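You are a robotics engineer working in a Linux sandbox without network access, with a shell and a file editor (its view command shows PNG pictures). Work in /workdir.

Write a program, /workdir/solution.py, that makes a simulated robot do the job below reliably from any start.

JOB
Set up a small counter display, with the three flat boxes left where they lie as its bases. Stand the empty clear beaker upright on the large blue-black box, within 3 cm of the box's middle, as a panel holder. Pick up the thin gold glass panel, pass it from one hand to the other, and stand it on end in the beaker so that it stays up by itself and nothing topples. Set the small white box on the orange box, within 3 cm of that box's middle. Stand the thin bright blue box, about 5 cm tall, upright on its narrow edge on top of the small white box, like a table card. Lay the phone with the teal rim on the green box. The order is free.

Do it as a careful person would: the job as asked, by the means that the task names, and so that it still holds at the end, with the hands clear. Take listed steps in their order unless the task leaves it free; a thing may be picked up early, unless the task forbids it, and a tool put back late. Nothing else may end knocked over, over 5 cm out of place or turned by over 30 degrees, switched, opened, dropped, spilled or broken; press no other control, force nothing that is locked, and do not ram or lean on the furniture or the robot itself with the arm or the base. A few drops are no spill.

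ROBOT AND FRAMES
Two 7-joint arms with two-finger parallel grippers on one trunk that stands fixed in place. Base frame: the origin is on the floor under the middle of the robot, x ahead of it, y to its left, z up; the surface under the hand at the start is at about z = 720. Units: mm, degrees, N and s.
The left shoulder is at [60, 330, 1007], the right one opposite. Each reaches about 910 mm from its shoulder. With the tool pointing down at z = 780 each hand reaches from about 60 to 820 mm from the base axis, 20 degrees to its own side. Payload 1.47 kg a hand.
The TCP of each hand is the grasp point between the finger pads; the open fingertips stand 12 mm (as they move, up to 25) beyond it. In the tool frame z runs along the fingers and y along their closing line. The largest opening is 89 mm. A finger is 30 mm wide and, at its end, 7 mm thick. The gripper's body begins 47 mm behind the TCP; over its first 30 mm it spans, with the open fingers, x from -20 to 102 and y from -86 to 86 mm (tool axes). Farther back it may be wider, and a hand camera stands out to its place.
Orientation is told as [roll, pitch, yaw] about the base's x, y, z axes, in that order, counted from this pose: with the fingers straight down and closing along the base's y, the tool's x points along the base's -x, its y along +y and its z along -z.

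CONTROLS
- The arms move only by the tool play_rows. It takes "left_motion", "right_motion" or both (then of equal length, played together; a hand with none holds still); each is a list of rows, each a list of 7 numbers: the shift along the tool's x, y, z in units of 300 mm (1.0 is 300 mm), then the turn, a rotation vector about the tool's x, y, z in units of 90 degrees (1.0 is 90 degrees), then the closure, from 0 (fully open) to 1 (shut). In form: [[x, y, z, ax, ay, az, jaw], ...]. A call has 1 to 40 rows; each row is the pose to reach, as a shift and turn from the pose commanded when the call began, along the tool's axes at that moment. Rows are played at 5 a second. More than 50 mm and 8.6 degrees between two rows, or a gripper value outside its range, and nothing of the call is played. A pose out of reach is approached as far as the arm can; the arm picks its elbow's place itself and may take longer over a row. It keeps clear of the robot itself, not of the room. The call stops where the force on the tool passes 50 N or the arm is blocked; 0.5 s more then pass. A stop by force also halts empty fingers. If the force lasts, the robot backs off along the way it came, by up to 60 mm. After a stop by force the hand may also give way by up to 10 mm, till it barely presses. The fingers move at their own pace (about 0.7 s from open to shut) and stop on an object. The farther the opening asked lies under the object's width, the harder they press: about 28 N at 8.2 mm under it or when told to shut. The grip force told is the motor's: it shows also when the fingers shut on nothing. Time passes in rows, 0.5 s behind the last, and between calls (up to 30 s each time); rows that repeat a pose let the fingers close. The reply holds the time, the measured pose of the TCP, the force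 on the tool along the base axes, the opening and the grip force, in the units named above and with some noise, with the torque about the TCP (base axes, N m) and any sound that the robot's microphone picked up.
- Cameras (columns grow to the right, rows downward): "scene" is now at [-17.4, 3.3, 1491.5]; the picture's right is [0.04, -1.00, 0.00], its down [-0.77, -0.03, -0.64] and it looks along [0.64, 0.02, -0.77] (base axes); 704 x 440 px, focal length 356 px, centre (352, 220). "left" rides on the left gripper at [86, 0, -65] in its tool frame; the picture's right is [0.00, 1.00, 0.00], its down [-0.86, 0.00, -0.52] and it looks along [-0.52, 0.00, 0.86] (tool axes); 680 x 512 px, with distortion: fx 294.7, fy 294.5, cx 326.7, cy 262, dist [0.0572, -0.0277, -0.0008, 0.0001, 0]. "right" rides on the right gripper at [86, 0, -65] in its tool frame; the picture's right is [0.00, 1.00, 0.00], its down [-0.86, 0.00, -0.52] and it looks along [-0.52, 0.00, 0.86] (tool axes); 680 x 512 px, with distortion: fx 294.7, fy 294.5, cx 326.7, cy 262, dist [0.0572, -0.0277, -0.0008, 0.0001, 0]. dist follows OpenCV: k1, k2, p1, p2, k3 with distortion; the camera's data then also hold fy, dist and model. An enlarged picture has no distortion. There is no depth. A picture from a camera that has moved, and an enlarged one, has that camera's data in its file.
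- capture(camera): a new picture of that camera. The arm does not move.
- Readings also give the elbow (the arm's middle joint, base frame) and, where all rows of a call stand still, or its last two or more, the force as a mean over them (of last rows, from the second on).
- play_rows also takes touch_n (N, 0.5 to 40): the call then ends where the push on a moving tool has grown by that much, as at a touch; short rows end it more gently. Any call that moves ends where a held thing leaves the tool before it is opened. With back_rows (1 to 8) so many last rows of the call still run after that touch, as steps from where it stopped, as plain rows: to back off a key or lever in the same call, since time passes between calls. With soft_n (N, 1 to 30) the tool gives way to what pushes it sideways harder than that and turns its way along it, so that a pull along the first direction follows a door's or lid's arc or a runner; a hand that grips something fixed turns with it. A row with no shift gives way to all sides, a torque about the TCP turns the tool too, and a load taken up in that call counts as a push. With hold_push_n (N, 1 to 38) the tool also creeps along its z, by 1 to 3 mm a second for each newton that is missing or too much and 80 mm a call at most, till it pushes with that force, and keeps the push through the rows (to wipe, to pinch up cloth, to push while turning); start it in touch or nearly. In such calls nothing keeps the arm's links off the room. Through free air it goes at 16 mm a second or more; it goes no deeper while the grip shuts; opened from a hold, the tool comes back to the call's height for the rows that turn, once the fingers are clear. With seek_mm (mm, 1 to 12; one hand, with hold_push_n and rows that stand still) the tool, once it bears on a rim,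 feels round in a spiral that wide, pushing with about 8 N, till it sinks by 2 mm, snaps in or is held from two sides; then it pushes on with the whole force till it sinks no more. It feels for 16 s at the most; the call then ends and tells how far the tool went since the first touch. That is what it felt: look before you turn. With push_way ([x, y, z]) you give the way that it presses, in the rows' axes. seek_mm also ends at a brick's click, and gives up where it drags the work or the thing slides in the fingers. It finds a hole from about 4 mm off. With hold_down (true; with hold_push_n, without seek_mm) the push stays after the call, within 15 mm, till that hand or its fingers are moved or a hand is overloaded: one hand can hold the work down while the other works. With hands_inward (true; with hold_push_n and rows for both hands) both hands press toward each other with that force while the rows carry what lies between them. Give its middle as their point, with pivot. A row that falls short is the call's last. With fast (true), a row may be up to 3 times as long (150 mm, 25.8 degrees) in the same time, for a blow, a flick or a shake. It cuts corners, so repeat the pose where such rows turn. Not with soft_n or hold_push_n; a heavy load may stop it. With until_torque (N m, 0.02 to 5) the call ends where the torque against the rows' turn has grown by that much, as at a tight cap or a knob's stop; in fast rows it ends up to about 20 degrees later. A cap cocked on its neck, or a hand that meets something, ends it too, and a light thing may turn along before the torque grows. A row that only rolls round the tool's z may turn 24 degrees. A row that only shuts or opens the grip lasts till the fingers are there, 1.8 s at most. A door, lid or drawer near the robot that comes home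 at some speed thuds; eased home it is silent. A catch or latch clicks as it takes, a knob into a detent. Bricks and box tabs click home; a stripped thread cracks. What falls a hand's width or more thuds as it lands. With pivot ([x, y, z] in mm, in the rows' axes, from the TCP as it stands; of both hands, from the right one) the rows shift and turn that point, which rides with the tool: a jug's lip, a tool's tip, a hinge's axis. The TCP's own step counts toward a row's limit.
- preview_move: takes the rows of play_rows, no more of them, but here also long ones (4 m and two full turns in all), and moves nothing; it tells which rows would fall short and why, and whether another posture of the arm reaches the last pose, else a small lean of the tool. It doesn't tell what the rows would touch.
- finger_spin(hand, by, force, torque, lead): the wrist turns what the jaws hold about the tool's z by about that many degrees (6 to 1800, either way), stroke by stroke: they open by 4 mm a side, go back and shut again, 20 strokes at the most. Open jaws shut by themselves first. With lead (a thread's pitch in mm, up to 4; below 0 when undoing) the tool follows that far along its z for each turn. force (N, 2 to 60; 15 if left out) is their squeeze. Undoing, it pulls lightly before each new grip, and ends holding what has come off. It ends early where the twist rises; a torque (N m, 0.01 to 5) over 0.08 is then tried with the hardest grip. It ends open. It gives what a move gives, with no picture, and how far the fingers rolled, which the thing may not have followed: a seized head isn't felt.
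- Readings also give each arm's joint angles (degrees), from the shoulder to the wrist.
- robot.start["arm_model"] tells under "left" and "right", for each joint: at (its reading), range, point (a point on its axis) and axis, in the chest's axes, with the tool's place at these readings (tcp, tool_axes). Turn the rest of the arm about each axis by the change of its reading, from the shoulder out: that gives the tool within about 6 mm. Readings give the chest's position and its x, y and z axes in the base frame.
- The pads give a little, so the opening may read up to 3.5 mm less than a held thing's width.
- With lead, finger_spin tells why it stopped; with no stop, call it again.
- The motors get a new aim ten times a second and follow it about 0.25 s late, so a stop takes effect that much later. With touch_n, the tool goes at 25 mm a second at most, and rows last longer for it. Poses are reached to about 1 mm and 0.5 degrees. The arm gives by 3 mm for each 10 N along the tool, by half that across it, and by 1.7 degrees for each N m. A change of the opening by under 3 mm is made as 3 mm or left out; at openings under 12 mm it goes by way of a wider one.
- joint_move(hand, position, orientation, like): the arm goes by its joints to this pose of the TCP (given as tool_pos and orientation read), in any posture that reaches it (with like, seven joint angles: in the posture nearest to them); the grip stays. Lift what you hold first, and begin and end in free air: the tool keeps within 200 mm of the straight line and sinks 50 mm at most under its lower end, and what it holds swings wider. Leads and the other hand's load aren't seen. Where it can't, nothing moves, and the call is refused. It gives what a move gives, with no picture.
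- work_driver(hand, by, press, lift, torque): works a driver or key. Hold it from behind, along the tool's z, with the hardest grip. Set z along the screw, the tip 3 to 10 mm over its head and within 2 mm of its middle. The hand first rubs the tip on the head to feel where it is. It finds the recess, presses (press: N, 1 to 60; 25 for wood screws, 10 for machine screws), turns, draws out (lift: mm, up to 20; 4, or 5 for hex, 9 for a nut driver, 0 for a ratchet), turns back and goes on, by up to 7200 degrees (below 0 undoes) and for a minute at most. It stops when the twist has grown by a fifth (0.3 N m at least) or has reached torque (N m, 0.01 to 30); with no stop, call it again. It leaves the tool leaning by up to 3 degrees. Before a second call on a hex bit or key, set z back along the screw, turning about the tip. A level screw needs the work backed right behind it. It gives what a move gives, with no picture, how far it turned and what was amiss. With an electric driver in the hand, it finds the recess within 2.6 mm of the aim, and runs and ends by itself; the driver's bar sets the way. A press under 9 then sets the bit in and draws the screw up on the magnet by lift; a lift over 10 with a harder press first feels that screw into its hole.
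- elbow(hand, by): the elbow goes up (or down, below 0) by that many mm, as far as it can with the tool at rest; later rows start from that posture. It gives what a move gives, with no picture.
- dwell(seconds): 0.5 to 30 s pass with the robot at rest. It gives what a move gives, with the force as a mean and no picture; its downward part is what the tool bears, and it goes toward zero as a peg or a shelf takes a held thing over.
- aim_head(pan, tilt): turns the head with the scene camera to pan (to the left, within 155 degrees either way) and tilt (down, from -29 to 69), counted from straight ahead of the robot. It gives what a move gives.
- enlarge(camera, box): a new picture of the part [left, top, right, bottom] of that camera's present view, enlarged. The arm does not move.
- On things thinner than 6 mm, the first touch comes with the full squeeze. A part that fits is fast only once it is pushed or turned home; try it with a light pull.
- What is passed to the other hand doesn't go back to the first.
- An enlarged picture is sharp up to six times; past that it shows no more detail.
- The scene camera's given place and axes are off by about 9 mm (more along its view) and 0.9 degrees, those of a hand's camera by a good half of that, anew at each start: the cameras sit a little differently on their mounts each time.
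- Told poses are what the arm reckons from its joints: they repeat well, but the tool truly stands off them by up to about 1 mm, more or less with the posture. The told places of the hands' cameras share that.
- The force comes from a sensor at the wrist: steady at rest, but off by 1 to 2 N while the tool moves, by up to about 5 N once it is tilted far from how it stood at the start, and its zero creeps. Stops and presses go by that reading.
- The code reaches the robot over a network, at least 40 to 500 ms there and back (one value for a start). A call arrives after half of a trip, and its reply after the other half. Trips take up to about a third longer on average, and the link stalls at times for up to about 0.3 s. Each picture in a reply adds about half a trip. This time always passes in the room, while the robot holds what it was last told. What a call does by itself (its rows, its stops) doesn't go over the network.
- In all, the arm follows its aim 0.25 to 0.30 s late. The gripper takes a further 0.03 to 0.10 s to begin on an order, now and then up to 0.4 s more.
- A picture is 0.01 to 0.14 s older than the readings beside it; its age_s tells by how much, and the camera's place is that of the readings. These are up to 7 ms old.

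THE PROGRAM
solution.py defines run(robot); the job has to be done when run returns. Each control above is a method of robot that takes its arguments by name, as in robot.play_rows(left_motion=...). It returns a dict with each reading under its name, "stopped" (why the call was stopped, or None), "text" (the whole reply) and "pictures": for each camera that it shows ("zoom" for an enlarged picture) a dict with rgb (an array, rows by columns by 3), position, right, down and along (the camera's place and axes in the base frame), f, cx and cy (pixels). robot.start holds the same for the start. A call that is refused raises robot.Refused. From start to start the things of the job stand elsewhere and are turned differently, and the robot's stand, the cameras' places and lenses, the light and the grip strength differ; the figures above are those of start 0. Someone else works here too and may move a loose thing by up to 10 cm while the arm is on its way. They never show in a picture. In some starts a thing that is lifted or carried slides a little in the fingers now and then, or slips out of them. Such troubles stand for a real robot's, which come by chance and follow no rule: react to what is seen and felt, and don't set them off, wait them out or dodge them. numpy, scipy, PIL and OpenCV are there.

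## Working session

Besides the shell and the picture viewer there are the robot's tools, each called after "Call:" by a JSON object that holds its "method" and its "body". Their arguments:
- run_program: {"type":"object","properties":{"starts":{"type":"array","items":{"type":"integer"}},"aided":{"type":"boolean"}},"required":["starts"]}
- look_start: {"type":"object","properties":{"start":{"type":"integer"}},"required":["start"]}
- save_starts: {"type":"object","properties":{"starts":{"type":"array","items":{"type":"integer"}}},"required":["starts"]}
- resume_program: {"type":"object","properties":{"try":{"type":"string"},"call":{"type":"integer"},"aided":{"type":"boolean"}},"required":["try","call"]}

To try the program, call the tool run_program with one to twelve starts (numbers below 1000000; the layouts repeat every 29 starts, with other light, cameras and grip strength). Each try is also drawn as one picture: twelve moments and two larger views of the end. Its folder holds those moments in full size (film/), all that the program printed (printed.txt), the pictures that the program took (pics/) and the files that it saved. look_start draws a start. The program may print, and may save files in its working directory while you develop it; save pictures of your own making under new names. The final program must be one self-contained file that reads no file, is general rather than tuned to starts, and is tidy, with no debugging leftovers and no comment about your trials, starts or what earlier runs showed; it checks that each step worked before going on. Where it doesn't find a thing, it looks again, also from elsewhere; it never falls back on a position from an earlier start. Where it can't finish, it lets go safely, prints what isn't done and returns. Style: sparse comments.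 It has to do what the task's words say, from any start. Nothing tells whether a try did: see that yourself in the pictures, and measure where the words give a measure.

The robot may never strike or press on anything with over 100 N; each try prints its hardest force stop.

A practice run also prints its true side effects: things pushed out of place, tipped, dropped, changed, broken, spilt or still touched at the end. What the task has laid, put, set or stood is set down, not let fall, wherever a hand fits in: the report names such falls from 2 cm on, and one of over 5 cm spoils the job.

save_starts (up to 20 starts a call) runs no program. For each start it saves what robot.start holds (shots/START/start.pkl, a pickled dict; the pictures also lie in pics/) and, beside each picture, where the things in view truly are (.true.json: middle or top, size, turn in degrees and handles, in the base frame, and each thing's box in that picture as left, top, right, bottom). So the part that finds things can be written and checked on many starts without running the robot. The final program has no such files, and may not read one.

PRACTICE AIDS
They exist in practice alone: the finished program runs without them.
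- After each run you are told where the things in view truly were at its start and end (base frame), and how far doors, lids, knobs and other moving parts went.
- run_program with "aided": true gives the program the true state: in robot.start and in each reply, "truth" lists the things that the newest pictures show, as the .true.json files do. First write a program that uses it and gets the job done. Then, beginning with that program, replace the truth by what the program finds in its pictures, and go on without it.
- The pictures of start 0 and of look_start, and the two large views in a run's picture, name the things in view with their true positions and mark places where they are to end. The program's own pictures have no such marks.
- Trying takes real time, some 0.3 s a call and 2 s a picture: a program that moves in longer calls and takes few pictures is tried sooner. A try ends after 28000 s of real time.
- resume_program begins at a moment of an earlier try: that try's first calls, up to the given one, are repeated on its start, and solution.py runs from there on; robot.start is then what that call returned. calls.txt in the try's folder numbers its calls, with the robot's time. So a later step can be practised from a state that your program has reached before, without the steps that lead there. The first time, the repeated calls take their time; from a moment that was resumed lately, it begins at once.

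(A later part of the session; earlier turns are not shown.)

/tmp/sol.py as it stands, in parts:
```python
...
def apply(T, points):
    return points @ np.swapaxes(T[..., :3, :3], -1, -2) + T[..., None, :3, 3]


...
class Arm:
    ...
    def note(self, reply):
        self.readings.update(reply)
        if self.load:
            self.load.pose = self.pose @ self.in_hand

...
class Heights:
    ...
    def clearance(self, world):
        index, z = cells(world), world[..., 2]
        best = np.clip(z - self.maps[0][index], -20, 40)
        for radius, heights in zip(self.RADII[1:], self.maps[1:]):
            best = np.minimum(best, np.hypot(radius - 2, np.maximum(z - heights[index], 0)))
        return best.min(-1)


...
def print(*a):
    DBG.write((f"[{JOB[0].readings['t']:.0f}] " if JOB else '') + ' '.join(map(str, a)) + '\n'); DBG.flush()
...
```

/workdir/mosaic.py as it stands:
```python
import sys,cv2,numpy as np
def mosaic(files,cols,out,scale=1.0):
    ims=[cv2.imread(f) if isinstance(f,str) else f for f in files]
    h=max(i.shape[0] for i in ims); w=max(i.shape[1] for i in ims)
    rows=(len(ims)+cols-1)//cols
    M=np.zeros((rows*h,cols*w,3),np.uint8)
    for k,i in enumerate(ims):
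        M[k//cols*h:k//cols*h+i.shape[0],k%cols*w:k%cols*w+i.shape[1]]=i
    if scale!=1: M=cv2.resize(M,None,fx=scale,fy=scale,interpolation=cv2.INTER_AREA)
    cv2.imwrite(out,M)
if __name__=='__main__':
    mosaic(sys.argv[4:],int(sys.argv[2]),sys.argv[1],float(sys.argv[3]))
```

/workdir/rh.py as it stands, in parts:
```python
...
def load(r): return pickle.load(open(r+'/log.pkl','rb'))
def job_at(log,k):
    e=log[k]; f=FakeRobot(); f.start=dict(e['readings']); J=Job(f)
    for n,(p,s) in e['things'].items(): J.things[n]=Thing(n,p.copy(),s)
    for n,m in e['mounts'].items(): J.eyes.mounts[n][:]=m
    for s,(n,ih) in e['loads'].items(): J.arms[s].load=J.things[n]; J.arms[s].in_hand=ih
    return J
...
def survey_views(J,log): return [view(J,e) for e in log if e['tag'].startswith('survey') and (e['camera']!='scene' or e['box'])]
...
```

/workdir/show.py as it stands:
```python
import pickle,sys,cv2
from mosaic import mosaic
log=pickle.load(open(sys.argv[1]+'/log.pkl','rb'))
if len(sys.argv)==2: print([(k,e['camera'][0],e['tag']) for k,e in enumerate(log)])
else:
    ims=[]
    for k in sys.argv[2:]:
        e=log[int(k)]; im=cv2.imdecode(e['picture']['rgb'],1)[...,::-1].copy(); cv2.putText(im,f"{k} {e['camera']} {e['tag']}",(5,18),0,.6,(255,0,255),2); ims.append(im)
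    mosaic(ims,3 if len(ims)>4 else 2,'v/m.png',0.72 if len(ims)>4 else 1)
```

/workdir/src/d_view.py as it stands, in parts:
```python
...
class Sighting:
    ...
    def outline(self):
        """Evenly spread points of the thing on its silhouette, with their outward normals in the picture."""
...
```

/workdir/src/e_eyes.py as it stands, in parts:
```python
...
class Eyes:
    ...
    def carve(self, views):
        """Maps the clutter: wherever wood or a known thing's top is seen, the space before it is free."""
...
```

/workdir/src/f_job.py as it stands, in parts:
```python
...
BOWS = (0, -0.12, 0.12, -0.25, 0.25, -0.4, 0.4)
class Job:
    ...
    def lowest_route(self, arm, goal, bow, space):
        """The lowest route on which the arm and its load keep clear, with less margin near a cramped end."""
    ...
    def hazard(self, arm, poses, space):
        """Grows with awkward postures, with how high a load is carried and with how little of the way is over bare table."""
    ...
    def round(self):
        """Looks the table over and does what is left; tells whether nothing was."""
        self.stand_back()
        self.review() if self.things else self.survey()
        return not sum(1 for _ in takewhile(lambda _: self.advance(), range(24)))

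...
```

```bash
cd /workdir && export OMP_NUM_THREADS=1 OPENBLAS_NUM_THREADS=1 && cat > t_r6.py <<'EOF'
from rh import *
log=load('runs/018_start6'); 
J=job_at(log,11); views=survey_views(J,log); J.eyes.carve(views); cl,bare=J.eyes.clutter,J.eyes.bare
J=job_at(log,14); J.eyes.clutter,J.eyes.bare=cl,bare; e=log[14]; print(e['tag'],e['loads'].keys())
arm=J.arms['left']; goal=arm.pose
J.readings.update({'left_tool_pos':[726.5,181.9,791.0],'left_orientation':[-0.1,10.2,126.3],'left_joint angles':[1,55,14,78,-6,41,-41]}); arm.opening=62; arm.note({})
space=J.space()
for bow in BOWS:
    legs=J.lowest_route(arm,goal,bow,space); P=np.vstack(legs)
    ld=apply(P@arm.in_hand,arm.load.skin)
    print(bow,round(J.hazard(arm,legs[1],space),1),'z',legs[1][len(legs[1])//2,:3,3].round(),'load clr',space.known.clearance(ld).min().round(),'hand',space.known.clearance(arm.outline(P,72)).min().round(),'n',[len(l) for l in legs])
    if bow in (0,0.4,-0.4): print([p[:3,3].round().astype(int).tolist() for p in legs[1][::3]])
EOF
python3 t_r6.py; python3 show.py runs/018_start6 13 14
```

```text
set_down dict_keys(['left'])
0 37.3 z [601. -31. 931.] load clr 18.0 hand 40.0 n [8, 28, 8]
[[726, 182, 931], [700, 136, 931], [673, 91, 931], [646, 45, 931], [619, 0, 931], [592, -46, 931], [565, -91, 931], [538, -137, 931], [512, -182, 931], [485, -228, 931]]
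-0.12 44.3 z [556.   6. 931.] load clr 18.0 hand 40.0 n [9, 31, 9]
0.12 27.8 z [655. -52. 871.] load clr 18.0 hand 40.0 n [6, 31, 5]
-0.25 53.8 z [500.  31. 931.] load clr 18.0 hand 40.0 n [10, 34, 10]
0.25 30.4 z [666. -65. 871.] load clr 18.0 hand 40.0 n [6, 34, 6]
-0.4 61.6 z [439.  68. 931.] load clr 18.0 hand 40.0 n [11, 38, 10]
[[726, 182, 931], [666, 173, 931], [607, 163, 931], [554, 149, 931], [508, 131, 931], [472, 108, 931], [445, 79, 931], [429, 44, 931], [423, 2, 931], [427, -45, 931], [439, -96, 931], [456, -151, 931], [477, -209, 931]]
0.4 37.1 z [661. -57. 891.] load clr 18.0 hand 40.0 n [8, 38, 8]
[[726, 182, 891], [748, 124, 891], [735, 80, 891], [717, 43, 891], [700, 10, 891], [684, -20, 891], [667, -48, 891], [649, -76, 891], [630, -104, 891], [608, -135, 891], [583, -168, 891], [554, -204, 891], [505, -225, 891]]
```

View /workdir/v/m.png

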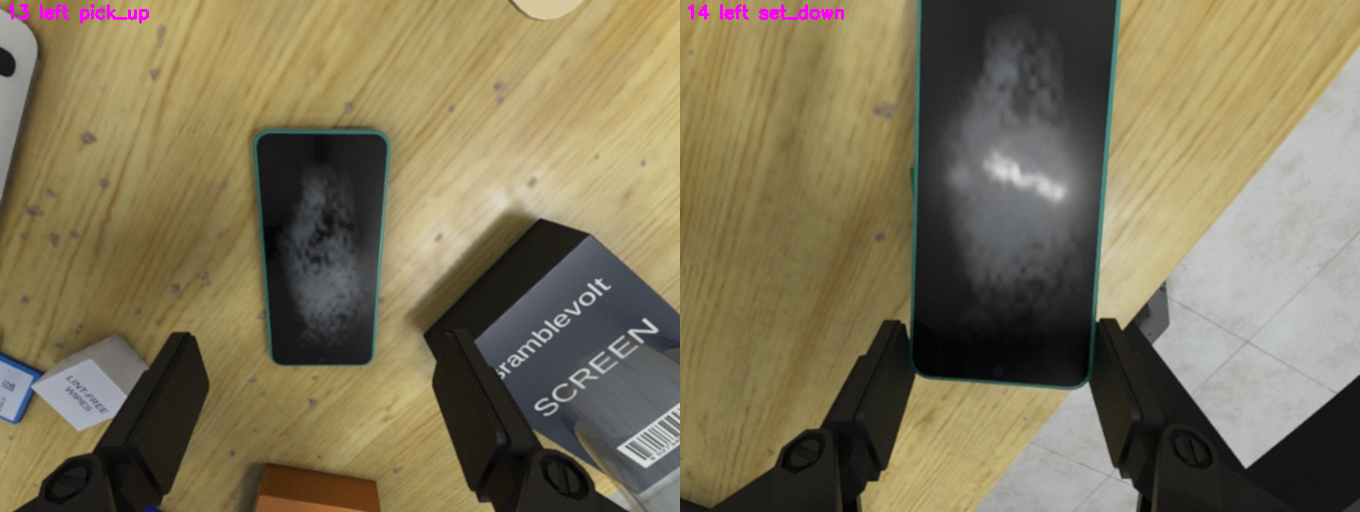

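```bash
cd /workdir && awk -F'[][]' '$2>=112 && $2<=140' runs/018_start15/dbg.txt | grep -E "truth|feel|pick_up|track.*phone|Setback" | cut -c1-170; echo; awk -F'[][]' '$2>=168 && $2<=196' runs/018_start9/dbg.txt | grep -E "truth|feel|pick_up|track.*white|Setback|set_op" | cut -c1-170; echo; for r in runs/01[4-8]_*; do grep -H -E "is not where|finger met|grip on the (phone|white|blue|beaker)" $r/dbg.txt | cut -c6-120; done; grep -h -A12 "pick_up.*phone" runs/01[678]_*/dbg.txt | grep "set_opening.* 62 gap" | awk '{print $7, $11,$12,$13}' | tr '\n' ';'
```

```text
[120]       truth beaker ([513.0, 34.0, 813.0], -94.0, 0) [755.0, 870.0]
[120]   < track True phone [560.0, 194.2, 724.0] yaw 92 tilt 0 ERR [1.0, 1.2, 0.0] share [0.4, 1.0, 0.95, 1.0] 
[124]   < feel True left [571.7, 194.7, 744.1] [-0.1, -19.7, -178.0] gap 88.8 grip 0.0 F [-0.4, -0.2, 0.0] span 538 J [0, 44, 16, 91, -7, 65, 20] stopped in row 5 (left h
[124] Setback: a finger met something on its way around the phone
[130]       truth phone ([628.0, 215.0, 724.0], -87.0, 0) [720.0, 728.0]
[130]   < track True phone [628.4, 215.8, 724.0] yaw 92 tilt 0 ERR [0.4, 0.8, 0.0] share [0.01, 0.02, 0.01, 0.41] 
[130]  > pick_up (call 64 pic 18) phone left own 0.9 lean 10
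[137]   < track True phone [628.5, 216.2, 724.0] yaw 92 tilt 0 ERR [0.5, 1.2, 0.0] share [0.39, 0.43, 0.36, 1.0] 
[140]   < feel False left [640.9, 216.7, 740.5] [-0.1, -10.1, -177.3] gap 88.8 grip 0.0 F [-0.1, -0.2, -0.1] span 559 J [-1, 49, 15, 84, -11, 59, 19]  

[173]   < track True white box [821.3, 222.0, 733.0] yaw 90 tilt 0 ERR [-0.7, -0.0, 0.0] share [0.51, 0.48, 0.01, 1.0] 
[178]   < feel False left [818.6, 221.8, 748.2] [-0.1, 20.1, 179.6] gap 76.0 grip 0.1 F [0.2, -0.3, 0.3] span 613 J [3, 65, 10, 61, -18, 36, 18]  
[181]   < set_opening left 33 gap 33.1 grip 0.2 F [0.4, -1.2, 2.1] 
[181] Setback: the grip on the white box failed
[183]  < set_opening left 53 gap 52.6 grip 0.0 F [0.3, -0.6, 0.0] 
[189]       truth white box ([740.0, 258.0, 733.0], 86.0, 0) [720.0, 746.0]
[189]   < track True white box [739.5, 257.9, 733.0] yaw 86 tilt 0 ERR [-0.5, -0.1, 0.0] share [0.33, 0.49, 0.45, 0.14] 
[189]  > pick_up (call 81 pic 21) white box left own 0.2 lean 10

014_start11/dbg.txt:[70] Setback: the beaker is not where it was
014_start17/dbg.txt:[135] Setback: the grip on the phone failed
014_start7/dbg.txt:[226] Setback: the panel is not where it was
016_start140/dbg.txt:[379] Setback: the grip on the phone failed
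016_start140/dbg.txt:[404] Setback: the grip on the phone failed
016_start140/dbg.txt:[428] Setback: the grip on the phone failed
016_start140/dbg.txt:[456] Setback: the grip on the phone failed
016_start140/dbg.txt:[481] Setback: the grip on the phone failed
016_start140/dbg.txt:[506] Setback: the grip on the phone failed
016_start140/dbg.txt:[532] Setback: the grip on the phone failed
016_start140/dbg.txt:[556] Setback: the grip on the phone failed
016_start140/dbg.txt:[581] Setback: the grip on the phone failed
016_start141/dbg.txt:[109] Setback: the beaker is not where it was
016_start144/dbg.txt:[254] Setback: the grip on the phone failed
016_start144/dbg.txt:[278] Setback: the grip on the phone failed
016_start144/dbg.txt:[301] Setback: the grip on the phone failed
016_start144/dbg.txt:[326] Setback: the grip on the phone failed
017_start144/dbg.txt:[240] Setback: a finger met something on its way around the phone
018_start15/dbg.txt:[124] Setback: a finger met something on its way around the phone
018_start6/dbg.txt:[150] Setback: the grip on the phone failed
018_start6/dbg.txt:[275] Setback: the grip on the phone failed
018_start6/dbg.txt:[297] Setback: the grip on the phone failed
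018_start6/dbg.txt:[317] Setback: the grip on the phone failed
018_start9/dbg.txt:[181] Setback: the grip on the white box failed
71.2 [-0.3, -0.3, -0.2];71.1 [-0.1, -0.4, 0.7];70.8 [-0.7, 0.0, 3.2];70.7 [0.3, 0.2, -0.3];70.7 [-0.3, 0.3, 0.0];72.0 [0.5, -0.2, -0.1];71.1 [1.0, 0.1, -0.8];70.7 [0.6, 0.1, 0.9];75.7 [-0.6, 0.3, -0.2];75.7 [-0.2, 0.4, 0.9];75.7 [-0.3, 0.2, -0.3];75.7 [-0.2, -0.7, 2.2];75.7 [0.2, 0.1, 0.0];75.7 [-0.6, 0.1, 0.0];75.7 [-0.2, 0.2, 0.1];75.7 [0.5, 0.1, -0.5];76.0 [0.1, 0.2, -0.5];70.9 [-1.0, 0.1, 0.1];72.9 [0.2, 0.0, 0.2];72.9 [-0.3, -0.2, 1.0];71.2 [-0.4, -0.1, 0.5];75.6 [-0.7, 0.2, 2.2];75.6 [-1.3, -0.2, 0.5];75.3 [-2.4, 0.2, 3.2];73.2 [-1.1, -0.1, 0.2];72.8 [-1.4, 0.7, 2.5];71.3 [-0.8, 0.4, 0.5];71.3 [0.4, -0.7, 1.4];71.0 [0.4, -0.3, 0.7];71.3 [0.4, 0.2, -0.1];70.9 [-0.3, 0.3, -0.7];70.9 [0.2, 0.4, -0.4];75.7 [0.0, 0.2, -0.2];70.7 [-0.6, 0.7, 0.4];71.3 [-0.6, 0.4, -0.2];70.8 [-0.1, -0.2, -0.2];70.8 [-1.6, -1.2, 0.4];70.9 [-0.6, -0.5, 0.0];71.2 [0.0, 0.1, 0.0];71.2 [0.2, 0.2, 1.6];70.8 [0.0, -0.3, 0.1];73.3 [0.0, 0.0, 0.0];71.0 [0.0, -0.1, 0.1];71.0 [0.0, 0.0, 0.2];71.6 [-2.1, 0.0, 3.0];71.3 [-1.3, -1.1, 3.6];71.3 [-0.5, -1.2, 4.2];71.3 [0.8, -0.9, 2.1];71.3 [-2.6, 0.1, 4.1];70.8 [0.2, 1.4, 3.3];71.2 [-1.1, 0.5, 3.4];70.8 [-1.6, -1.1, 3.9];71.3 [0.6, -0.1, 0.0];70.8 [-2.5, -0.5, 3.1];70.8 [1.7, -0.1, 2.8];72.0 [1.7, 0.1, 2.2];82.3 [-0.1, -0.8, 2.7];82.0 [-1.6, -1.1, 5.0];82.9 [0.1, -0.8, 1.8];82.9 [0.4, -0.4, 1.1];71.1 [3.2, 0.7, 6.8];73.6 [1.0, -0.2, 2.6];71.0 [-2.2, 1.0, 3.4];71.0 [0.3, 0.3, 2.5];
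```

```bash
cd /workdir && for n in 0 15 2; do echo "== $n"; awk '/DROP/{f=1} f' runs/018_start$n/dbg.txt | grep -E "pick_up.*panel|feel|set_opening.* 62|Setback|!! .*stopped|track True panel" | awk '/pick_up.*panel/{c++} c>=1 && c<=2' | sed -E 's/span [0-9]+ J \[[^]]*\]//; s/share.*//' | cut -c1-210 | head -14; done
```

```text
== 0
[275]  > pick_up (call 134 pic 37) panel right own 2.9 lean 20
[279]   < track True panel [552.6, -113.1, 721.0] yaw 113 tilt 0 ERR [-1.4, 0.9, -0.0] 
[283]   < feel False right [558.4, -110.5, 743.3] [0.0, -19.7, -161.0] gap 88.7 grip 0.1 F [0.1, 0.3, 0.3]   
[285]   < feel True right [558.2, -110.4, 737.1] [0.0, -19.7, -161.0] gap 88.7 grip 0.1 F [-0.3, 0.3, 1.1]  stopped in row 7 (right hand): the force on the tool changed by as muc 
[289]   < set_opening right 62 gap 61.7 grip 1.1 F [0.4, -0.1, 1.5] 
[289]     !! left [360.1, 500.5, 1049.3] [-0.2, -0.1, -90.1] gap 88.7 grip 0.0 F [0.4, -0.1, 0.0]  stopped in row 5 (right hand): the held thing left the tool; the comma
[289]     !! right [560.6, -109.3, 745.8] [-0.4, -19.9, -160.8] gap 61.7 grip 1.1 F [0.4, -0.1, 1.5]  stopped in row 5 (right hand): the held thing left the tool; the comma
[289] Setback: the grip on the panel failed
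[297]   < track True panel [554.2, -108.1, 721.0] yaw 117 tilt 0 ERR [1.2, 0.9, -0.0] 
[297]  > pick_up (call 148 pic 42) panel right own 4.2 lean 0
[304]   < track True panel [552.6, -108.4, 721.0] yaw 117 tilt 0 ERR [-0.4, 0.6, -0.0] 
[308]   < feel False right [573.8, -97.9, 738.2] [0.3, 0.1, -149.4] gap 88.3 grip 0.0 F [-0.2, 0.3, 0.5]   
[309]   < feel True right [574.4, -97.8, 732.8] [0.0, 0.1, -149.0] gap 88.3 grip 0.2 F [-0.2, 0.2, 0.7]  stopped in row 7 (right hand): the force on the tool changed by as muc 
[313]   < set_opening right 62 gap 61.7 grip 1.8 F [0.1, 0.0, 6.8] 
== 15
[308]  > pick_up (call 152 pic 42) panel right own 0.0 lean 0
[314]   < track True panel [647.6, -94.6, 721.0] yaw 172 tilt 0 ERR [-2.4, -0.6, 0.0] 
[317]   < feel False right [646.9, -94.9, 737.9] [0.2, 0.0, 81.9] gap 88.8 grip 0.0 F [0.0, 0.1, -0.1]   
[319]   < feel True right [647.6, -94.2, 732.4] [0.2, -0.1, 81.9] gap 88.8 grip 0.1 F [-0.1, 0.0, 0.4]  stopped in row 7 (right hand): the force on the tool changed by as muc 
[324]   < set_opening right 62 gap 62.4 grip 1.4 F [-0.9, -0.2, 6.4] 
[324] Setback: the grip on the panel failed
[331]   < track True panel [651.4, -94.1, 721.0] yaw 172 tilt 0 ERR [0.4, -1.1, 0.0] 
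[331]  > pick_up (call 166 pic 47) panel right own 0.2 lean 10
[337]   < track True panel [649.4, -94.2, 721.0] yaw 172 tilt 0 ERR [-1.6, -1.2, 0.0] 
[341]   < feel False right [650.1, -87.1, 740.2] [0.0, -10.3, 81.7] gap 88.8 grip 0.1 F [0.0, 0.1, -0.2]   
[343]   < feel True right [650.3, -88.0, 734.6] [0.0, -10.2, 82.1] gap 88.8 grip 0.1 F [0.3, 0.2, 0.2]  stopped in row 7 (right hand): the force on the tool changed by as muc 
[347]   < set_opening right 62 gap 62.4 grip 0.0 F [0.1, -0.2, 1.0] 
[347]     !! left [360.6, 500.4, 1049.2] [0.3, -0.2, -90.1] gap 88.8 grip 0.0 F [-0.6, -0.4, -0.4]  stopped in row 5 (right hand): the held thing left the tool; the comma
[347]     !! right [651.7, -87.0, 743.4] [-0.6, -9.7, 82.2] gap 62.4 grip 0.0 F [0.1, -0.2, 1.0]  stopped in row 5 (right hand): the held thing left the tool; the comma
== 2
[424]  > pick_up (call 175 pic 50) panel left own 2.9 lean 0
[432]   < track True panel [448.2, -48.0, 721.0] yaw 49 tilt 0 ERR [2.2, 0.0, 0.0] 
[437]   < feel False left [466.4, -63.3, 738.0] [0.2, 0.1, 139.5] gap 88.8 grip 0.1 F [-0.3, 0.3, 0.3]   
[439]   < feel True left [467.6, -63.9, 732.5] [0.1, 0.1, 139.5] gap 88.8 grip 0.3 F [-0.4, 0.3, 0.6]  stopped in row 6 (left hand): the force on the tool changed by as much 
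[444]   < set_opening left 62 gap 59.6 grip 0.2 F [-0.5, 1.2, 8.2] 
[444] Setback: the grip on the panel failed
[454]   < track True panel [447.5, -48.4, 721.0] yaw 50 tilt 0 ERR [-0.5, -0.4, 0.0] 
[454]  > pick_up (call 189 pic 55) panel left own 7.9 lean 0
[463]   < track True panel [449.0, -47.3, 721.0] yaw 50 tilt 0 ERR [1.0, 0.7, 0.0] 
[468]   < feel False left [476.5, -70.7, 737.8] [0.2, -0.1, 135.7] gap 88.8 grip 0.2 F [-0.3, 0.4, 0.6]   
[470]   < feel True left [476.3, -70.3, 732.6] [-0.1, 0.2, 135.8] gap 88.8 grip 0.1 F [-0.1, 0.6, 0.7]  stopped in row 6 (left hand): the force on the tool changed by as much 
[476]   < set_opening left 62 gap 59.9 grip 3.5 F [-0.7, 0.8, 7.3] 
[476] Setback: the grip on the panel failed
[480] Setback: the left arm stopped: it fell short
```

```bash
cd /workdir; ls; cat build.sh; wc -l src/*; cat src/f_job.py
```

```text
base0.py
brief.sh
build.sh
cal.pkl
dbg.txt
ed.py
extra.py
fake.py
fakeall.sh
gm.py
kin0.py
log.pkl
mkinject.py
mosaic.py
o1.txt
o2.txt
order.py
pics
rh.py
runs
shots
show.py
solution.py
src
src_014
src_017
src_aided
start0
stats0.py
t1.py
t2.py
t3.py
t4.py
t5.py
t6.py
t7.py
t8.py
t_b10.py
t_bg.py
t_dbg.py
t_g.py
t_r6.py
t_refit.py
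t_route.py
t_top.py
t_top2.py
t_trk.py
tab.py
v
vh.py
#!/bin/bash
# ./build.sh [dev [extra.py]]
cd /workdir
cat src/a_geom.py src/b_arm.py src/c_plan.py src/d_view.py src/e_eyes.py src/f_job.py > /tmp/sol.py
if [ "$1" = dev ]; then cat src/z_dev.py $2 >> /tmp/sol.py; fi
python3 -m py_compile /tmp/sol.py && cp /tmp/sol.py solution.py; wc -l solution.py
  145 src/a_geom.py
  208 src/b_arm.py
  184 src/c_plan.py
  201 src/d_view.py
  163 src/e_eyes.py
  455 src/f_job.py
  100 src/z_dev.py
 1456 total
# ---------------------------------------------------------------- the job

LOOKOUTS = (((420, 130, 1010), 0, 0), ((560, 40, 980), 90, 12), ((640, 200, 980), 180, 20), ((520, 330, 1000), 270, 0))
LOOKOUT_SHIFTS = ((0, 0, 0), (-90, 110, 10))
LEEWAY = {"beaker": 20, "white box": 20, "blue box": 13, "phone": 28, "panel": 30}
MOUTH, SEAT = 37.0, 27.0  # the beaker's inner radius at the rim; the height at which its taper bears the panel
FOOT = 76.1  # a grip on the beaker's foot is narrower than this, one near its rim wider
PITCH = 360 / BEAKER_FACETS
EASY, DETOUR = 12.0, 6.0
MOST_TRIES = 8
BOWS = (0, -0.12, 0.12, -0.25, 0.25, -0.4, 0.4)


class Job:
    def __init__(self, robot):
        self.robot, self.readings = robot, dict(robot.start)
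        self.arms = {side: Arm(robot, self.readings, side) for side in ("left", "right")}
        self.eyes = Eyes(robot, self.arms)
        self.things, self.unseen, self.tried = self.eyes.things, [], {name: [] for name in GOALS}
        self.panel_arms, self.passed, self.pinched, self.widest = list(self.arms.values())[::-1], False, False, 0.0

    def other(self, arm):
        return self.arms["right" if arm.side == "left" else "left"]

    def loads(self):
        return [arm.load for arm in self.arms.values() if arm.load]

    def space(self, floor=TABLE, without=None):
        return Space([thing for thing in self.things.values() if thing.top > floor + 1
                      and thing.name != without and thing not in self.loads()], self.eyes.clutter)

    def done(self, name):
        thing, base = self.things.get(name), self.things.get(GOALS[name])
        if not thing or not base or thing in self.loads() or thing.offset_from(base) > LEEWAY[name]:
            return False
        if name == "panel":
            return abs(thing.pose[2, 1]) > 0.8 and base.foot - 10 < thing.foot < base.top - 20
        return thing.upright and abs(thing.foot - base.top) < 6

    # ------------------------------------------------------------ getting about

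    def lowest_route(self, arm, goal, bow, space):
        """The lowest route on which the arm and its load keep clear, with less margin near a cramped end."""
        gap = max(arm.gap, arm.opening)
        points = np.vstack([finger_points(gap)] + ([apply(arm.in_hand, arm.load.skin)] if arm.load else []))

        def margins(poses):
            swept = np.concatenate([arm.outline(poses, gap), apply(poses, points)], 1)
            return np.min([space.known.clearance(swept), space.clutter.clearance(swept) + 10, swept[..., 2].min(1) - TABLE], 0)

        first, last = np.maximum(margins(np.array([arm.pose, goal])) - 1, 12)
        for height in np.arange(min(arm.pose[2, 3], goal[2, 3]), 1200, 20):
            legs = arm.route(goal, height, bow)
            growth = 4 * np.arange(len(legs[1]))
            if (margins(legs[1]) > np.minimum(first + growth, last + growth[::-1]).clip(0, 26)).all():
                break
        return legs

    def hazard(self, arm, poses, space):
        """Grows with awkward postures, with how high a load is carried and with how little of the way is over bare table."""
        hazards = 2.0 * np.isinf(arm.strain(poses)) + 0.05
        if arm.load:
            load = apply(poses @ arm.in_hand, arm.load.skin)
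            bare = (self.eyes.bare > 0) & (space.known.maps[-1] == 0)
            hazards += (load[..., 2].min(1) - TABLE) / 100 * (1.3 - bare[cells(load)].mean(1))
        return hazards.sum()

    def travel(self, arm, goal):
        space = self.space()
        legs = min((self.lowest_route(arm, goal, bow, space) for bow in BOWS), key=lambda legs: self.hazard(arm, legs[1], space))
        arm.move([*np.vstack(legs)[1:-1], goal])
        arm.raise_elbow()

    def park(self, arm):
        goal = shift(360, arm.sign * 500, 1050) @ turn(z=arm.sign * 270) @ DOWN
        if not arm.load:
            arm.opening = OPEN
        if apart(arm.pose, goal)[0] > 20:
            self.travel(arm, goal)
        arm.unwind()

    def stand_back(self):
        """Takes the hands up and away from the things, with what they still hold."""
        for arm in self.arms.values():
            if arm.load and not arm.holds():
                del self.things[arm.load.name]
                arm.load = None
            if arm.pose[2, 3] < 970:
                if not arm.load:
                    arm.set_opening(arm.gap + 20, 2)
                arm.rise(HOVER)

    # ------------------------------------------------------------ looking

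    def sweep(self, offset):
        """Pictures of the table from all sides, by the hands that are free."""
        views = []
        for arm in self.arms.values():
            self.park(self.other(arm))
            for position, yaw, lean in [] if arm.load else LOOKOUTS[::1 if arm.posture(arm.pose)[1] < 0 else -1]:
                x, y, z = np.add(position, offset)
                self.travel(arm, shift(x, arm.sign * y, z) @ turn(y=-lean) @ turn(z=arm.sign * yaw) @ DOWN)
                views.append(self.eyes.look(arm.side))
            self.park(arm)
        return views + self.eyes.overview()

    def survey(self):
        self.readings.update(self.robot.aim_head(pan=0, tilt=50))
        views = []
        for offset in LOOKOUT_SHIFTS:
            views += self.sweep(offset)
            self.unseen = self.eyes.take_stock(views)
            if not self.unseen:
                break
        self.eyes.carve(views)

    def unconfirmed(self, names, views):
        """Follows the things in the views, the top ones first; one that is in place vouches for those under it."""
        missing, vouched = [], []
        for name in names:
            if name in vouched or name in self.things and self.eyes.track(self.things[name], views):
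                vouched += [GOALS[name]] if name in GOALS and self.done(name) else []
            else:
                missing.append(name)
        return missing

    def review(self):
        for arm in sorted(self.arms.values(), key=lambda arm: arm.load is not None):
            self.park(arm)
        names = [name for name in (*reversed(GOALS), *BASES) if self.things.get(name) not in self.loads()]
        self.unseen = self.unconfirmed(names, self.eyes.overview() + [self.eyes.look(side) for side in self.arms])
        for offset in LOOKOUT_SHIFTS:
            if self.unseen:
                views = self.sweep(offset)
                self.unseen = [name for name in self.unconfirmed(self.unseen, views) if not self.eyes.seek(name, views)]

    # ------------------------------------------------------------ planning

    def spots_on_base(self, thing):
        base, period = self.things[GOALS[thing.name]], 90 if thing.name.endswith("box") else 180
        along = 0 if base.name in ROUND else heading(base.pose[:3, 0])
        centre = shift(*base.centre[:2], base.top + thing.size[2] / 2) @ turn(z=along)
        turns = list(product(range(0, 360, 15), (0,) if thing.name in ROUND else (0, 180)))
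        costs = [0 if thing.name in ROUND else min(yaw % period, -yaw % period) / 15 for yaw, _ in turns]
        poses = [centre @ turn(z=yaw) @ turn(x=flip) for yaw, flip in turns]
        return Spots(thing, poses, costs, self.space(base.top, thing.name), base.top)

    def spots_on_table(self, thing):
        """Bare places between the arms, where a thing can wait for another grip; a toppled one may lie across there."""
        tilts = {"beaker": (0,), "panel": (0, -40, 40, -140, 140)}.get(thing.name, (0, 180))
        rests = [(turn(z=yaw) @ turn(x=tilt), DETOUR) for yaw, tilt in product(range(0, 360, 30), tilts)]
        if thing.name in TOPPLED_SLIDES and not thing.upright:
            rests += [(turn(x=tilt) @ turn(z=roll), 3 * DETOUR) for tilt, roll in product((-90, 90), range(0, 360, 90))]
        places = np.array([shift(x, y, TABLE) for x, y in product(range(360, 700, 25), range(-250, 200, 25))])
        poses = np.vstack([places @ shift(z=Thing(thing.name, rest).height / 2) @ rest for rest, _ in rests])
        costs = np.repeat([cost for _, cost in rests], len(places)) + norm(poses[:, :2, 3] - (520, -100)) / 80
        costs += sum(3 + 3 * (norm(poses[:, :2, 3] - place) < 120) for place in self.tried[thing.name])
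        bare = self.eyes.bare[cells(apply(poses, thing.skin))].all(1)
        return Spots(thing, poses[bare], costs[bare], self.space(TABLE, thing.name), TABLE)

    def seat(self, arm, in_hand, space):
        """The cost and the pose of the panel in the beaker, held like this and set across the beaker's widest."""
        beaker, end = self.things["beaker"], held_end(in_hand)
        centre = shift(*beaker.centre[:2], beaker.foot + SEAT + SIZES["panel"][1] / 2)
        poses = np.array([centre @ turn(z=self.widest + k * PITCH) @ turn(x=90 * end) for k in range(BEAKER_FACETS)])
        tools = poses @ inverse(in_hand)
        return by_cost(zip(reach_cost(arm, tools, 120) + space.hand_cost(arm, tools, OPEN), poses))

    def meeting(self, giver, in_hand, space):
        """The cost, the panel's pose and the other hand's hold on its free end for the handover."""
        taker, end = self.other(giver), -held_end(in_hand)
        places = (OFFERS if giver.side == "right" else MIRROR @ OFFERS @ MIRROR @ turn(z=180)) @ turn(z=90 - 90 * end)
        gives = places @ inverse(in_hand)
        give_costs = giver.strain(gives) + (places[:, 2, 3] - 880) / 100 + 4 * (1 + gives[:, 2, 2])
        best = np.inf, None, None
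        for lean, flip in product((0, -15, 15), (0, 180)):
            hold = frame((0, end * 63, 0), (0, -end, 0), UP) @ turn(z=flip) @ turn(y=lean) @ shift(z=27 - tip_length(71))
            takes, waits = places @ hold, places @ hold @ shift(z=-60)
            costs = give_costs + taker.strain(takes) + taker.strain(waits) + 4 * (1 + takes[:, 2, 2])
            costs += (lean / 15) ** 2 + self.seat(taker, inverse(hold), space)[0]

            def crowding(rows):
                return space.cost(apply(places[rows], self.things["panel"].skin)) + sum(
                    space.hand_cost(arm, poses[rows], OPEN) for arm, poses in ((giver, gives), (taker, takes), (taker, waits)))

            if costs.min() < best[0] and hands_apart(inverse(in_hand), hold) > 20:
                cost, row = settle(costs, crowding)
                best = by_cost([best, (cost, places[row], hold)])
        return best

    def places(self, thing):
        """Where a thing may be laid. The panel is laid only across the beaker, where it can be gripped well."""
        return [self.spots_on_base(thing)] + ([] if thing.name == "panel" else [self.spots_on_table(thing)])

    def panel_cost(self, arm, in_hand, space):
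        return (self.seat if self.passed else self.meeting)(arm, in_hand, space)[0]

    def plan(self, thing):
        """The cheapest way to take the thing and to go on with it, as (cost, arm, grasp)."""
        def onward(arm, grasp):
            if thing.name == "panel" and not grasp.on_floor:
                return self.panel_cost(arm, grasp.in_hand, space)
            return min(spots.best(arm, grasp.in_hand, grasp.width)[0] for spots in places)

        floor = thing.foot if TABLE < thing.foot < TABLE + 60 else TABLE
        candidates, space, places = grasps(thing, floor), self.space(floor, thing.name), self.places(thing)
        best = np.inf, None, None
        for arm in self.panel_arms if thing.name == "panel" else self.arms.values():
            weighed = set()
            for cost, grasp in rank_grasps(arm, candidates, space, floor):
                if cost < best[0] and grasp.in_hand.tobytes() not in weighed:
                    weighed.add(grasp.in_hand.tobytes())
                    best = by_cost([best, (cost + onward(arm, grasp), arm, grasp)])
        return best

    def covered(self, thing):
        return any((footprint(thing, 12) & footprint(other)).any() for other in self.things.values() if other.foot > thing.top - 1)

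    def next_step(self):
        """The first thing that is easy to take now; a hard one waits till the others have made room."""
        hard = []
        for name, base in GOALS.items():
            ready = self.done(base) if base in GOALS else base in self.things
            if ready and name in self.things and not self.done(name) and len(self.tried[name]) < MOST_TRIES:
                thing = self.things[name]
                cost, arm, grasp = self.plan(thing)
                if cost < EASY and not self.covered(thing):
                    return thing, arm, grasp
                hard += [(thing, arm, grasp)] if arm else []
        return min(reversed(hard), key=lambda step: len(self.tried[step[0].name]), default=None)

    # ------------------------------------------------------------ handling

    def approach(self, thing, arm, grasp):
        """Comes over the thing and looks at it from there. Returns the arm, the grasp and the pose for it."""
        for _ in range(4):
            planned = thing.pose
            for idle in self.arms.values():
                if idle is not arm or arm.twist() > 55:
                    self.park(idle)
            arm.opening = grasp.opening
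            self.travel(arm, shift(z=HOVER) @ grasp.pose)
            if not self.eyes.track(thing, [self.eyes.look(arm.side)]):
                raise Trouble(f"the {thing.name} is not where it was")
            distance, angle = apart(planned, thing.pose)
            if distance < 8 and angle < 6:
                return arm, grasp, thing.pose @ inverse(planned) @ grasp.pose
            _, arm, grasp = self.plan(thing)
            if not arm:
                break
        raise Trouble(f"no way to take the {thing.name}")

    def square_up(self, arm, thing, pose):
        """Turns a thing that is gripped askew to the pose, where it lies, and grips it anew."""
        start, opening = arm.pose, arm.opening
        arm.follow([pose @ inverse(thing.pose) @ start], 0.4)
        arm.set_opening(OPEN, 2)
        thing.pose = pose
        arm.move([start], 0.6)
        arm.set_opening(opening, 4)

    def pick_up(self, thing, arm, grasp):
        self.tried[thing.name].append(thing.centre[:2])
        arm, grasp, goal = self.approach(thing, arm, grasp)
        arm.move([shift(z=GRIP_DEPTH[thing.name] + 12) @ goal])
        if arm.feel([goal], 5):
            raise Trouble(f"a finger met something on its way around the {thing.name}")
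        if grasp.on_floor:
            advance = (tip_length(grasp.width) - tip_length(arm.gap)) * abs(goal[2, 2])
            arm.feel([shift(z=-advance - 5) @ goal], 1.5, 3)
            arm.move([shift(z=arm.pose[2, 3] + advance - 1.5 - goal[2, 3]) @ goal])
        arm.set_opening(grasp.width - SQUEEZE, 4)
        if arm.holds() and arm.gap > grasp.width + 0.6 and apart(thing.pose, goal @ grasp.in_hand)[1] > 2:
            self.square_up(arm, thing, goal @ grasp.in_hand)
        if not arm.holds() or not -6.5 < arm.gap - grasp.width < (5 if thing.name == "white box" else 2):
            raise Trouble(f"the grip on the {thing.name} failed")
        if thing.name == "beaker" and not thing.upright and (arm.gap > FOOT) != (inverse(grasp.in_hand)[2, 3] > 0):
            thing.pose = thing.pose @ turn(x=180)
            raise Trouble("the beaker lies with its mouth the other way")
        arm.load, arm.in_hand = thing, grasp.in_hand
        if thing.name == "panel":
            self.panel_arms, self.pinched = [arm], grasp.on_floor
        arm.rise(50, 0.4)

    def gauge(self, arm):
        """Grips the standing beaker at four headings; the openings tell across which it is widest."""
        start, centre, gaps = arm.pose, arm.load.centre, [arm.gap]
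        way = -arm.sign * np.sign(arm.posture(start)[1])
        arm.load = None
        for k in (1, 2, 3):
            arm.set_opening(OPEN)
            arm.call([about(centre, turn(z=way * k * PITCH / 4)) @ start])
            arm.set_opening(gaps[0] - SQUEEZE, 2)
            gaps.append(arm.gap)
        if np.ptp(gaps) > 4:
            raise Trouble("the beaker does not stand between the fingers")
        self.widest = heading(start[:3, 1]) + way * heading((gaps[0] - gaps[2], gaps[1] - gaps[3])) / BEAKER_FACETS

    def lower(self, arm, goal):
        """Brings the load down until it is borne; one that hangs askew is pressed level. Tells whether it has landed."""
        touched = arm.feel([shift(z=5) @ goal], 4) or arm.feel([shift(z=-8) @ goal], 1.2)
        if arm.pose[2, 3] > goal[2, 3] + 6:
            arm.feel([shift(z=-3) @ goal], 2, 9)
        return touched and arm.pose[2, 3] < goal[2, 3] + 30

    def let_go(self, arm, pose):
        thing = arm.load
        if thing.name == "beaker":
            self.gauge(arm)
        arm.load, thing.pose = None, pose
        arm.set_opening(arm.gap + 20, 3)
        arm.rise(HOVER)

    def set_down(self, arm):
        thing, base = arm.load, self.things[GOALS[arm.load.name]]
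        for _ in range(3):
            planned = base.pose
            cost, pose = by_cost(spots.best(arm, arm.in_hand, arm.gap) for spots in self.places(thing))
            if not np.isfinite(cost):
                raise Trouble(f"no place for the {thing.name}")
            self.travel(arm, shift(z=40) @ pose @ inverse(arm.in_hand))
            self.eyes.track(base, [self.eyes.look(arm.side)])
            if apart(planned, base.pose)[0] < 12:
                base.pose = planned
                break
        if not self.lower(arm, pose @ inverse(arm.in_hand)):
            raise Trouble(f"the {thing.name} did not land where it should")
        self.let_go(arm, pose)
        if thing.name != "beaker" and not self.eyes.track(thing, [self.eyes.look(arm.side)]):
            raise Trouble(f"the {thing.name} did not stay where it was set")

    def pass_panel(self, giver):
        taker, panel = self.other(giver), giver.load
        for _ in range(3):
            cost, place, hold = self.meeting(giver, giver.in_hand, self.space())
            if not np.isfinite(cost):
                raise Trouble("no way to pass the panel")
            self.park(taker)
            self.travel(giver, place @ inverse(giver.in_hand))
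            self.travel(taker, place @ hold @ shift(z=-60))
            self.eyes.refit(giver, [self.eyes.close_up(panel.centre, 350)] + [self.eyes.look(side) for side in self.arms])
            if apart(place, panel.pose)[1] < 10:
                break
        goal = panel.pose @ hold
        taker.move([goal @ shift(z=-40)])
        if not taker.feel([goal], 5):
            taker.set_opening(panel.size[0] - SQUEEZE, 4)
        if not taker.holds():
            taker.set_opening(OPEN)
            taker.move([goal @ shift(z=-60)])
            raise Trouble("the other hand missed the panel")
        giver.load, taker.load, taker.in_hand = None, panel, inverse(hold)
        self.panel_arms, self.passed = [taker], True
        giver.set_opening(OPEN, 2)
        giver.move([giver.pose @ shift(z=-70)])
        self.park(giver)

    def way_in(self, arm, seat):
        """One corner of the panel dips in and runs against the wall, so that the other clears the rim."""
        beaker = self.things["beaker"]
        side = seat[:3, 0] * np.sign(seat[:3, 0] @ (arm.shoulder - beaker.centre))
        upright = shift(*(MOUTH - arm.load.size[0] / 2) * side + (beaker.height - SEAT - 9) * UP) @ seat
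        tilted = about(beaker.centre + beaker.height / 2 * UP + MOUTH * side, turn(*13 * np.cross(UP, side))) @ upright
        stages = ((tilted, -9, 18), (tilted, -9, 0), (tilted, 2.5, 0), (upright, 2.5, -2), (seat, 0, 65))
        return [shift(*over * side + up * UP) @ pose @ inverse(arm.in_hand) for pose, over, up in stages]

    def aim_panel(self, arm):
        """Hangs the panel over the beaker and measures both. Returns the pose in which it is to stand."""
        panel, beaker = arm.load, self.things["beaker"]
        for _ in range(3):
            cost, seat = self.seat(arm, arm.in_hand, self.space())
            if not np.isfinite(cost):
                raise Trouble("no way to bring the panel to the beaker")
            self.travel(arm, shift(z=115) @ seat @ inverse(arm.in_hand))
            views = [self.eyes.look(arm.side), self.eyes.close_up(panel.centre - 60 * UP, 450)]
            self.eyes.refit(arm, views)
            self.eyes.track(beaker, views)
            if panel.offset_from(beaker) < 6:
                break
        return shift(*beaker.centre[:2] - seat[:2, 3]) @ seat

    def stand_panel(self, arm):
        panel = arm.load
        for _ in range(4):
            seat = self.aim_panel(arm)
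            start, *path = self.way_in(arm, seat)
            arm.move([start], 0.5)
            if not arm.feel(path, 4):
                break
            arm.rise(45)
        else:
            raise Trouble("the panel does not clear the beaker's rim")
        for twist in (0, 2, -1, 1):
            pose = about(seat[:3, 3], turn(z=twist * PITCH / 4)) @ seat
            goal = pose @ inverse(arm.in_hand)
            path = [shift(z=8) @ arm.pose, shift(z=arm.pose[2, 3] + 8 - goal[2, 3]) @ goal] if twist else []
            if not (arm.feel(path + [shift(z=8) @ goal], 4) or arm.feel([shift(z=-30) @ goal], 1.2)):
                arm.rise(150)
                raise Trouble("the beaker is not under the panel")
            if arm.pose[2, 3] < goal[2, 3] + 18:
                break
        self.let_go(arm, panel.pose)
        if not self.eyes.track(panel, [self.eyes.look(arm.side), self.eyes.close_up(panel.centre, 450)]):
            raise Trouble("the panel did not stay where it was set")

    def advance(self):
        """Does the next piece of the job; tells whether there was one."""
        arm = next((arm for arm in self.arms.values() if arm.load), None)
        if not arm:
            step = self.next_step()
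            if not step:
                return False
            self.pick_up(*step)
        elif arm.load.name == "panel" and not self.pinched and np.isfinite(self.panel_cost(arm, arm.in_hand, self.space())):
            (self.stand_panel if self.passed else self.pass_panel)(arm)
        else:
            self.set_down(arm)
        return True

    def give_up(self):
        """Lays down what a hand still holds."""
        self.stand_back()
        for arm in self.arms.values():
            if arm.load:
                cost, pose = self.spots_on_table(arm.load).best(arm, arm.in_hand, arm.gap)
                if np.isfinite(cost):
                    self.travel(arm, shift(z=40) @ pose @ inverse(arm.in_hand))
                    self.lower(arm, pose @ inverse(arm.in_hand))
                    self.let_go(arm, pose)
            self.park(arm)

    def attempt(self, action):
        try:
            return action()
        except (Trouble, self.robot.Refused) as trouble:
            print("Setback:", trouble)

    def round(self):
        """Looks the table over and does what is left; tells whether nothing was."""
        self.stand_back()
        self.review() if self.things else self.survey()
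        return not sum(1 for _ in takewhile(lambda _: self.advance(), range(24)))

    def run(self):
        if not any(self.attempt(self.round) for _ in range(10)):
            self.attempt(self.give_up)
        for name, base in GOALS.items():
            if not self.done(name):
                print(f"Not done: the {name} is not in its place at the {base}.")
            elif name in self.unseen:
                print(f"Not confirmed: the {name} was set down but is not seen there.")


def run(robot):
    Job(robot).run()
```

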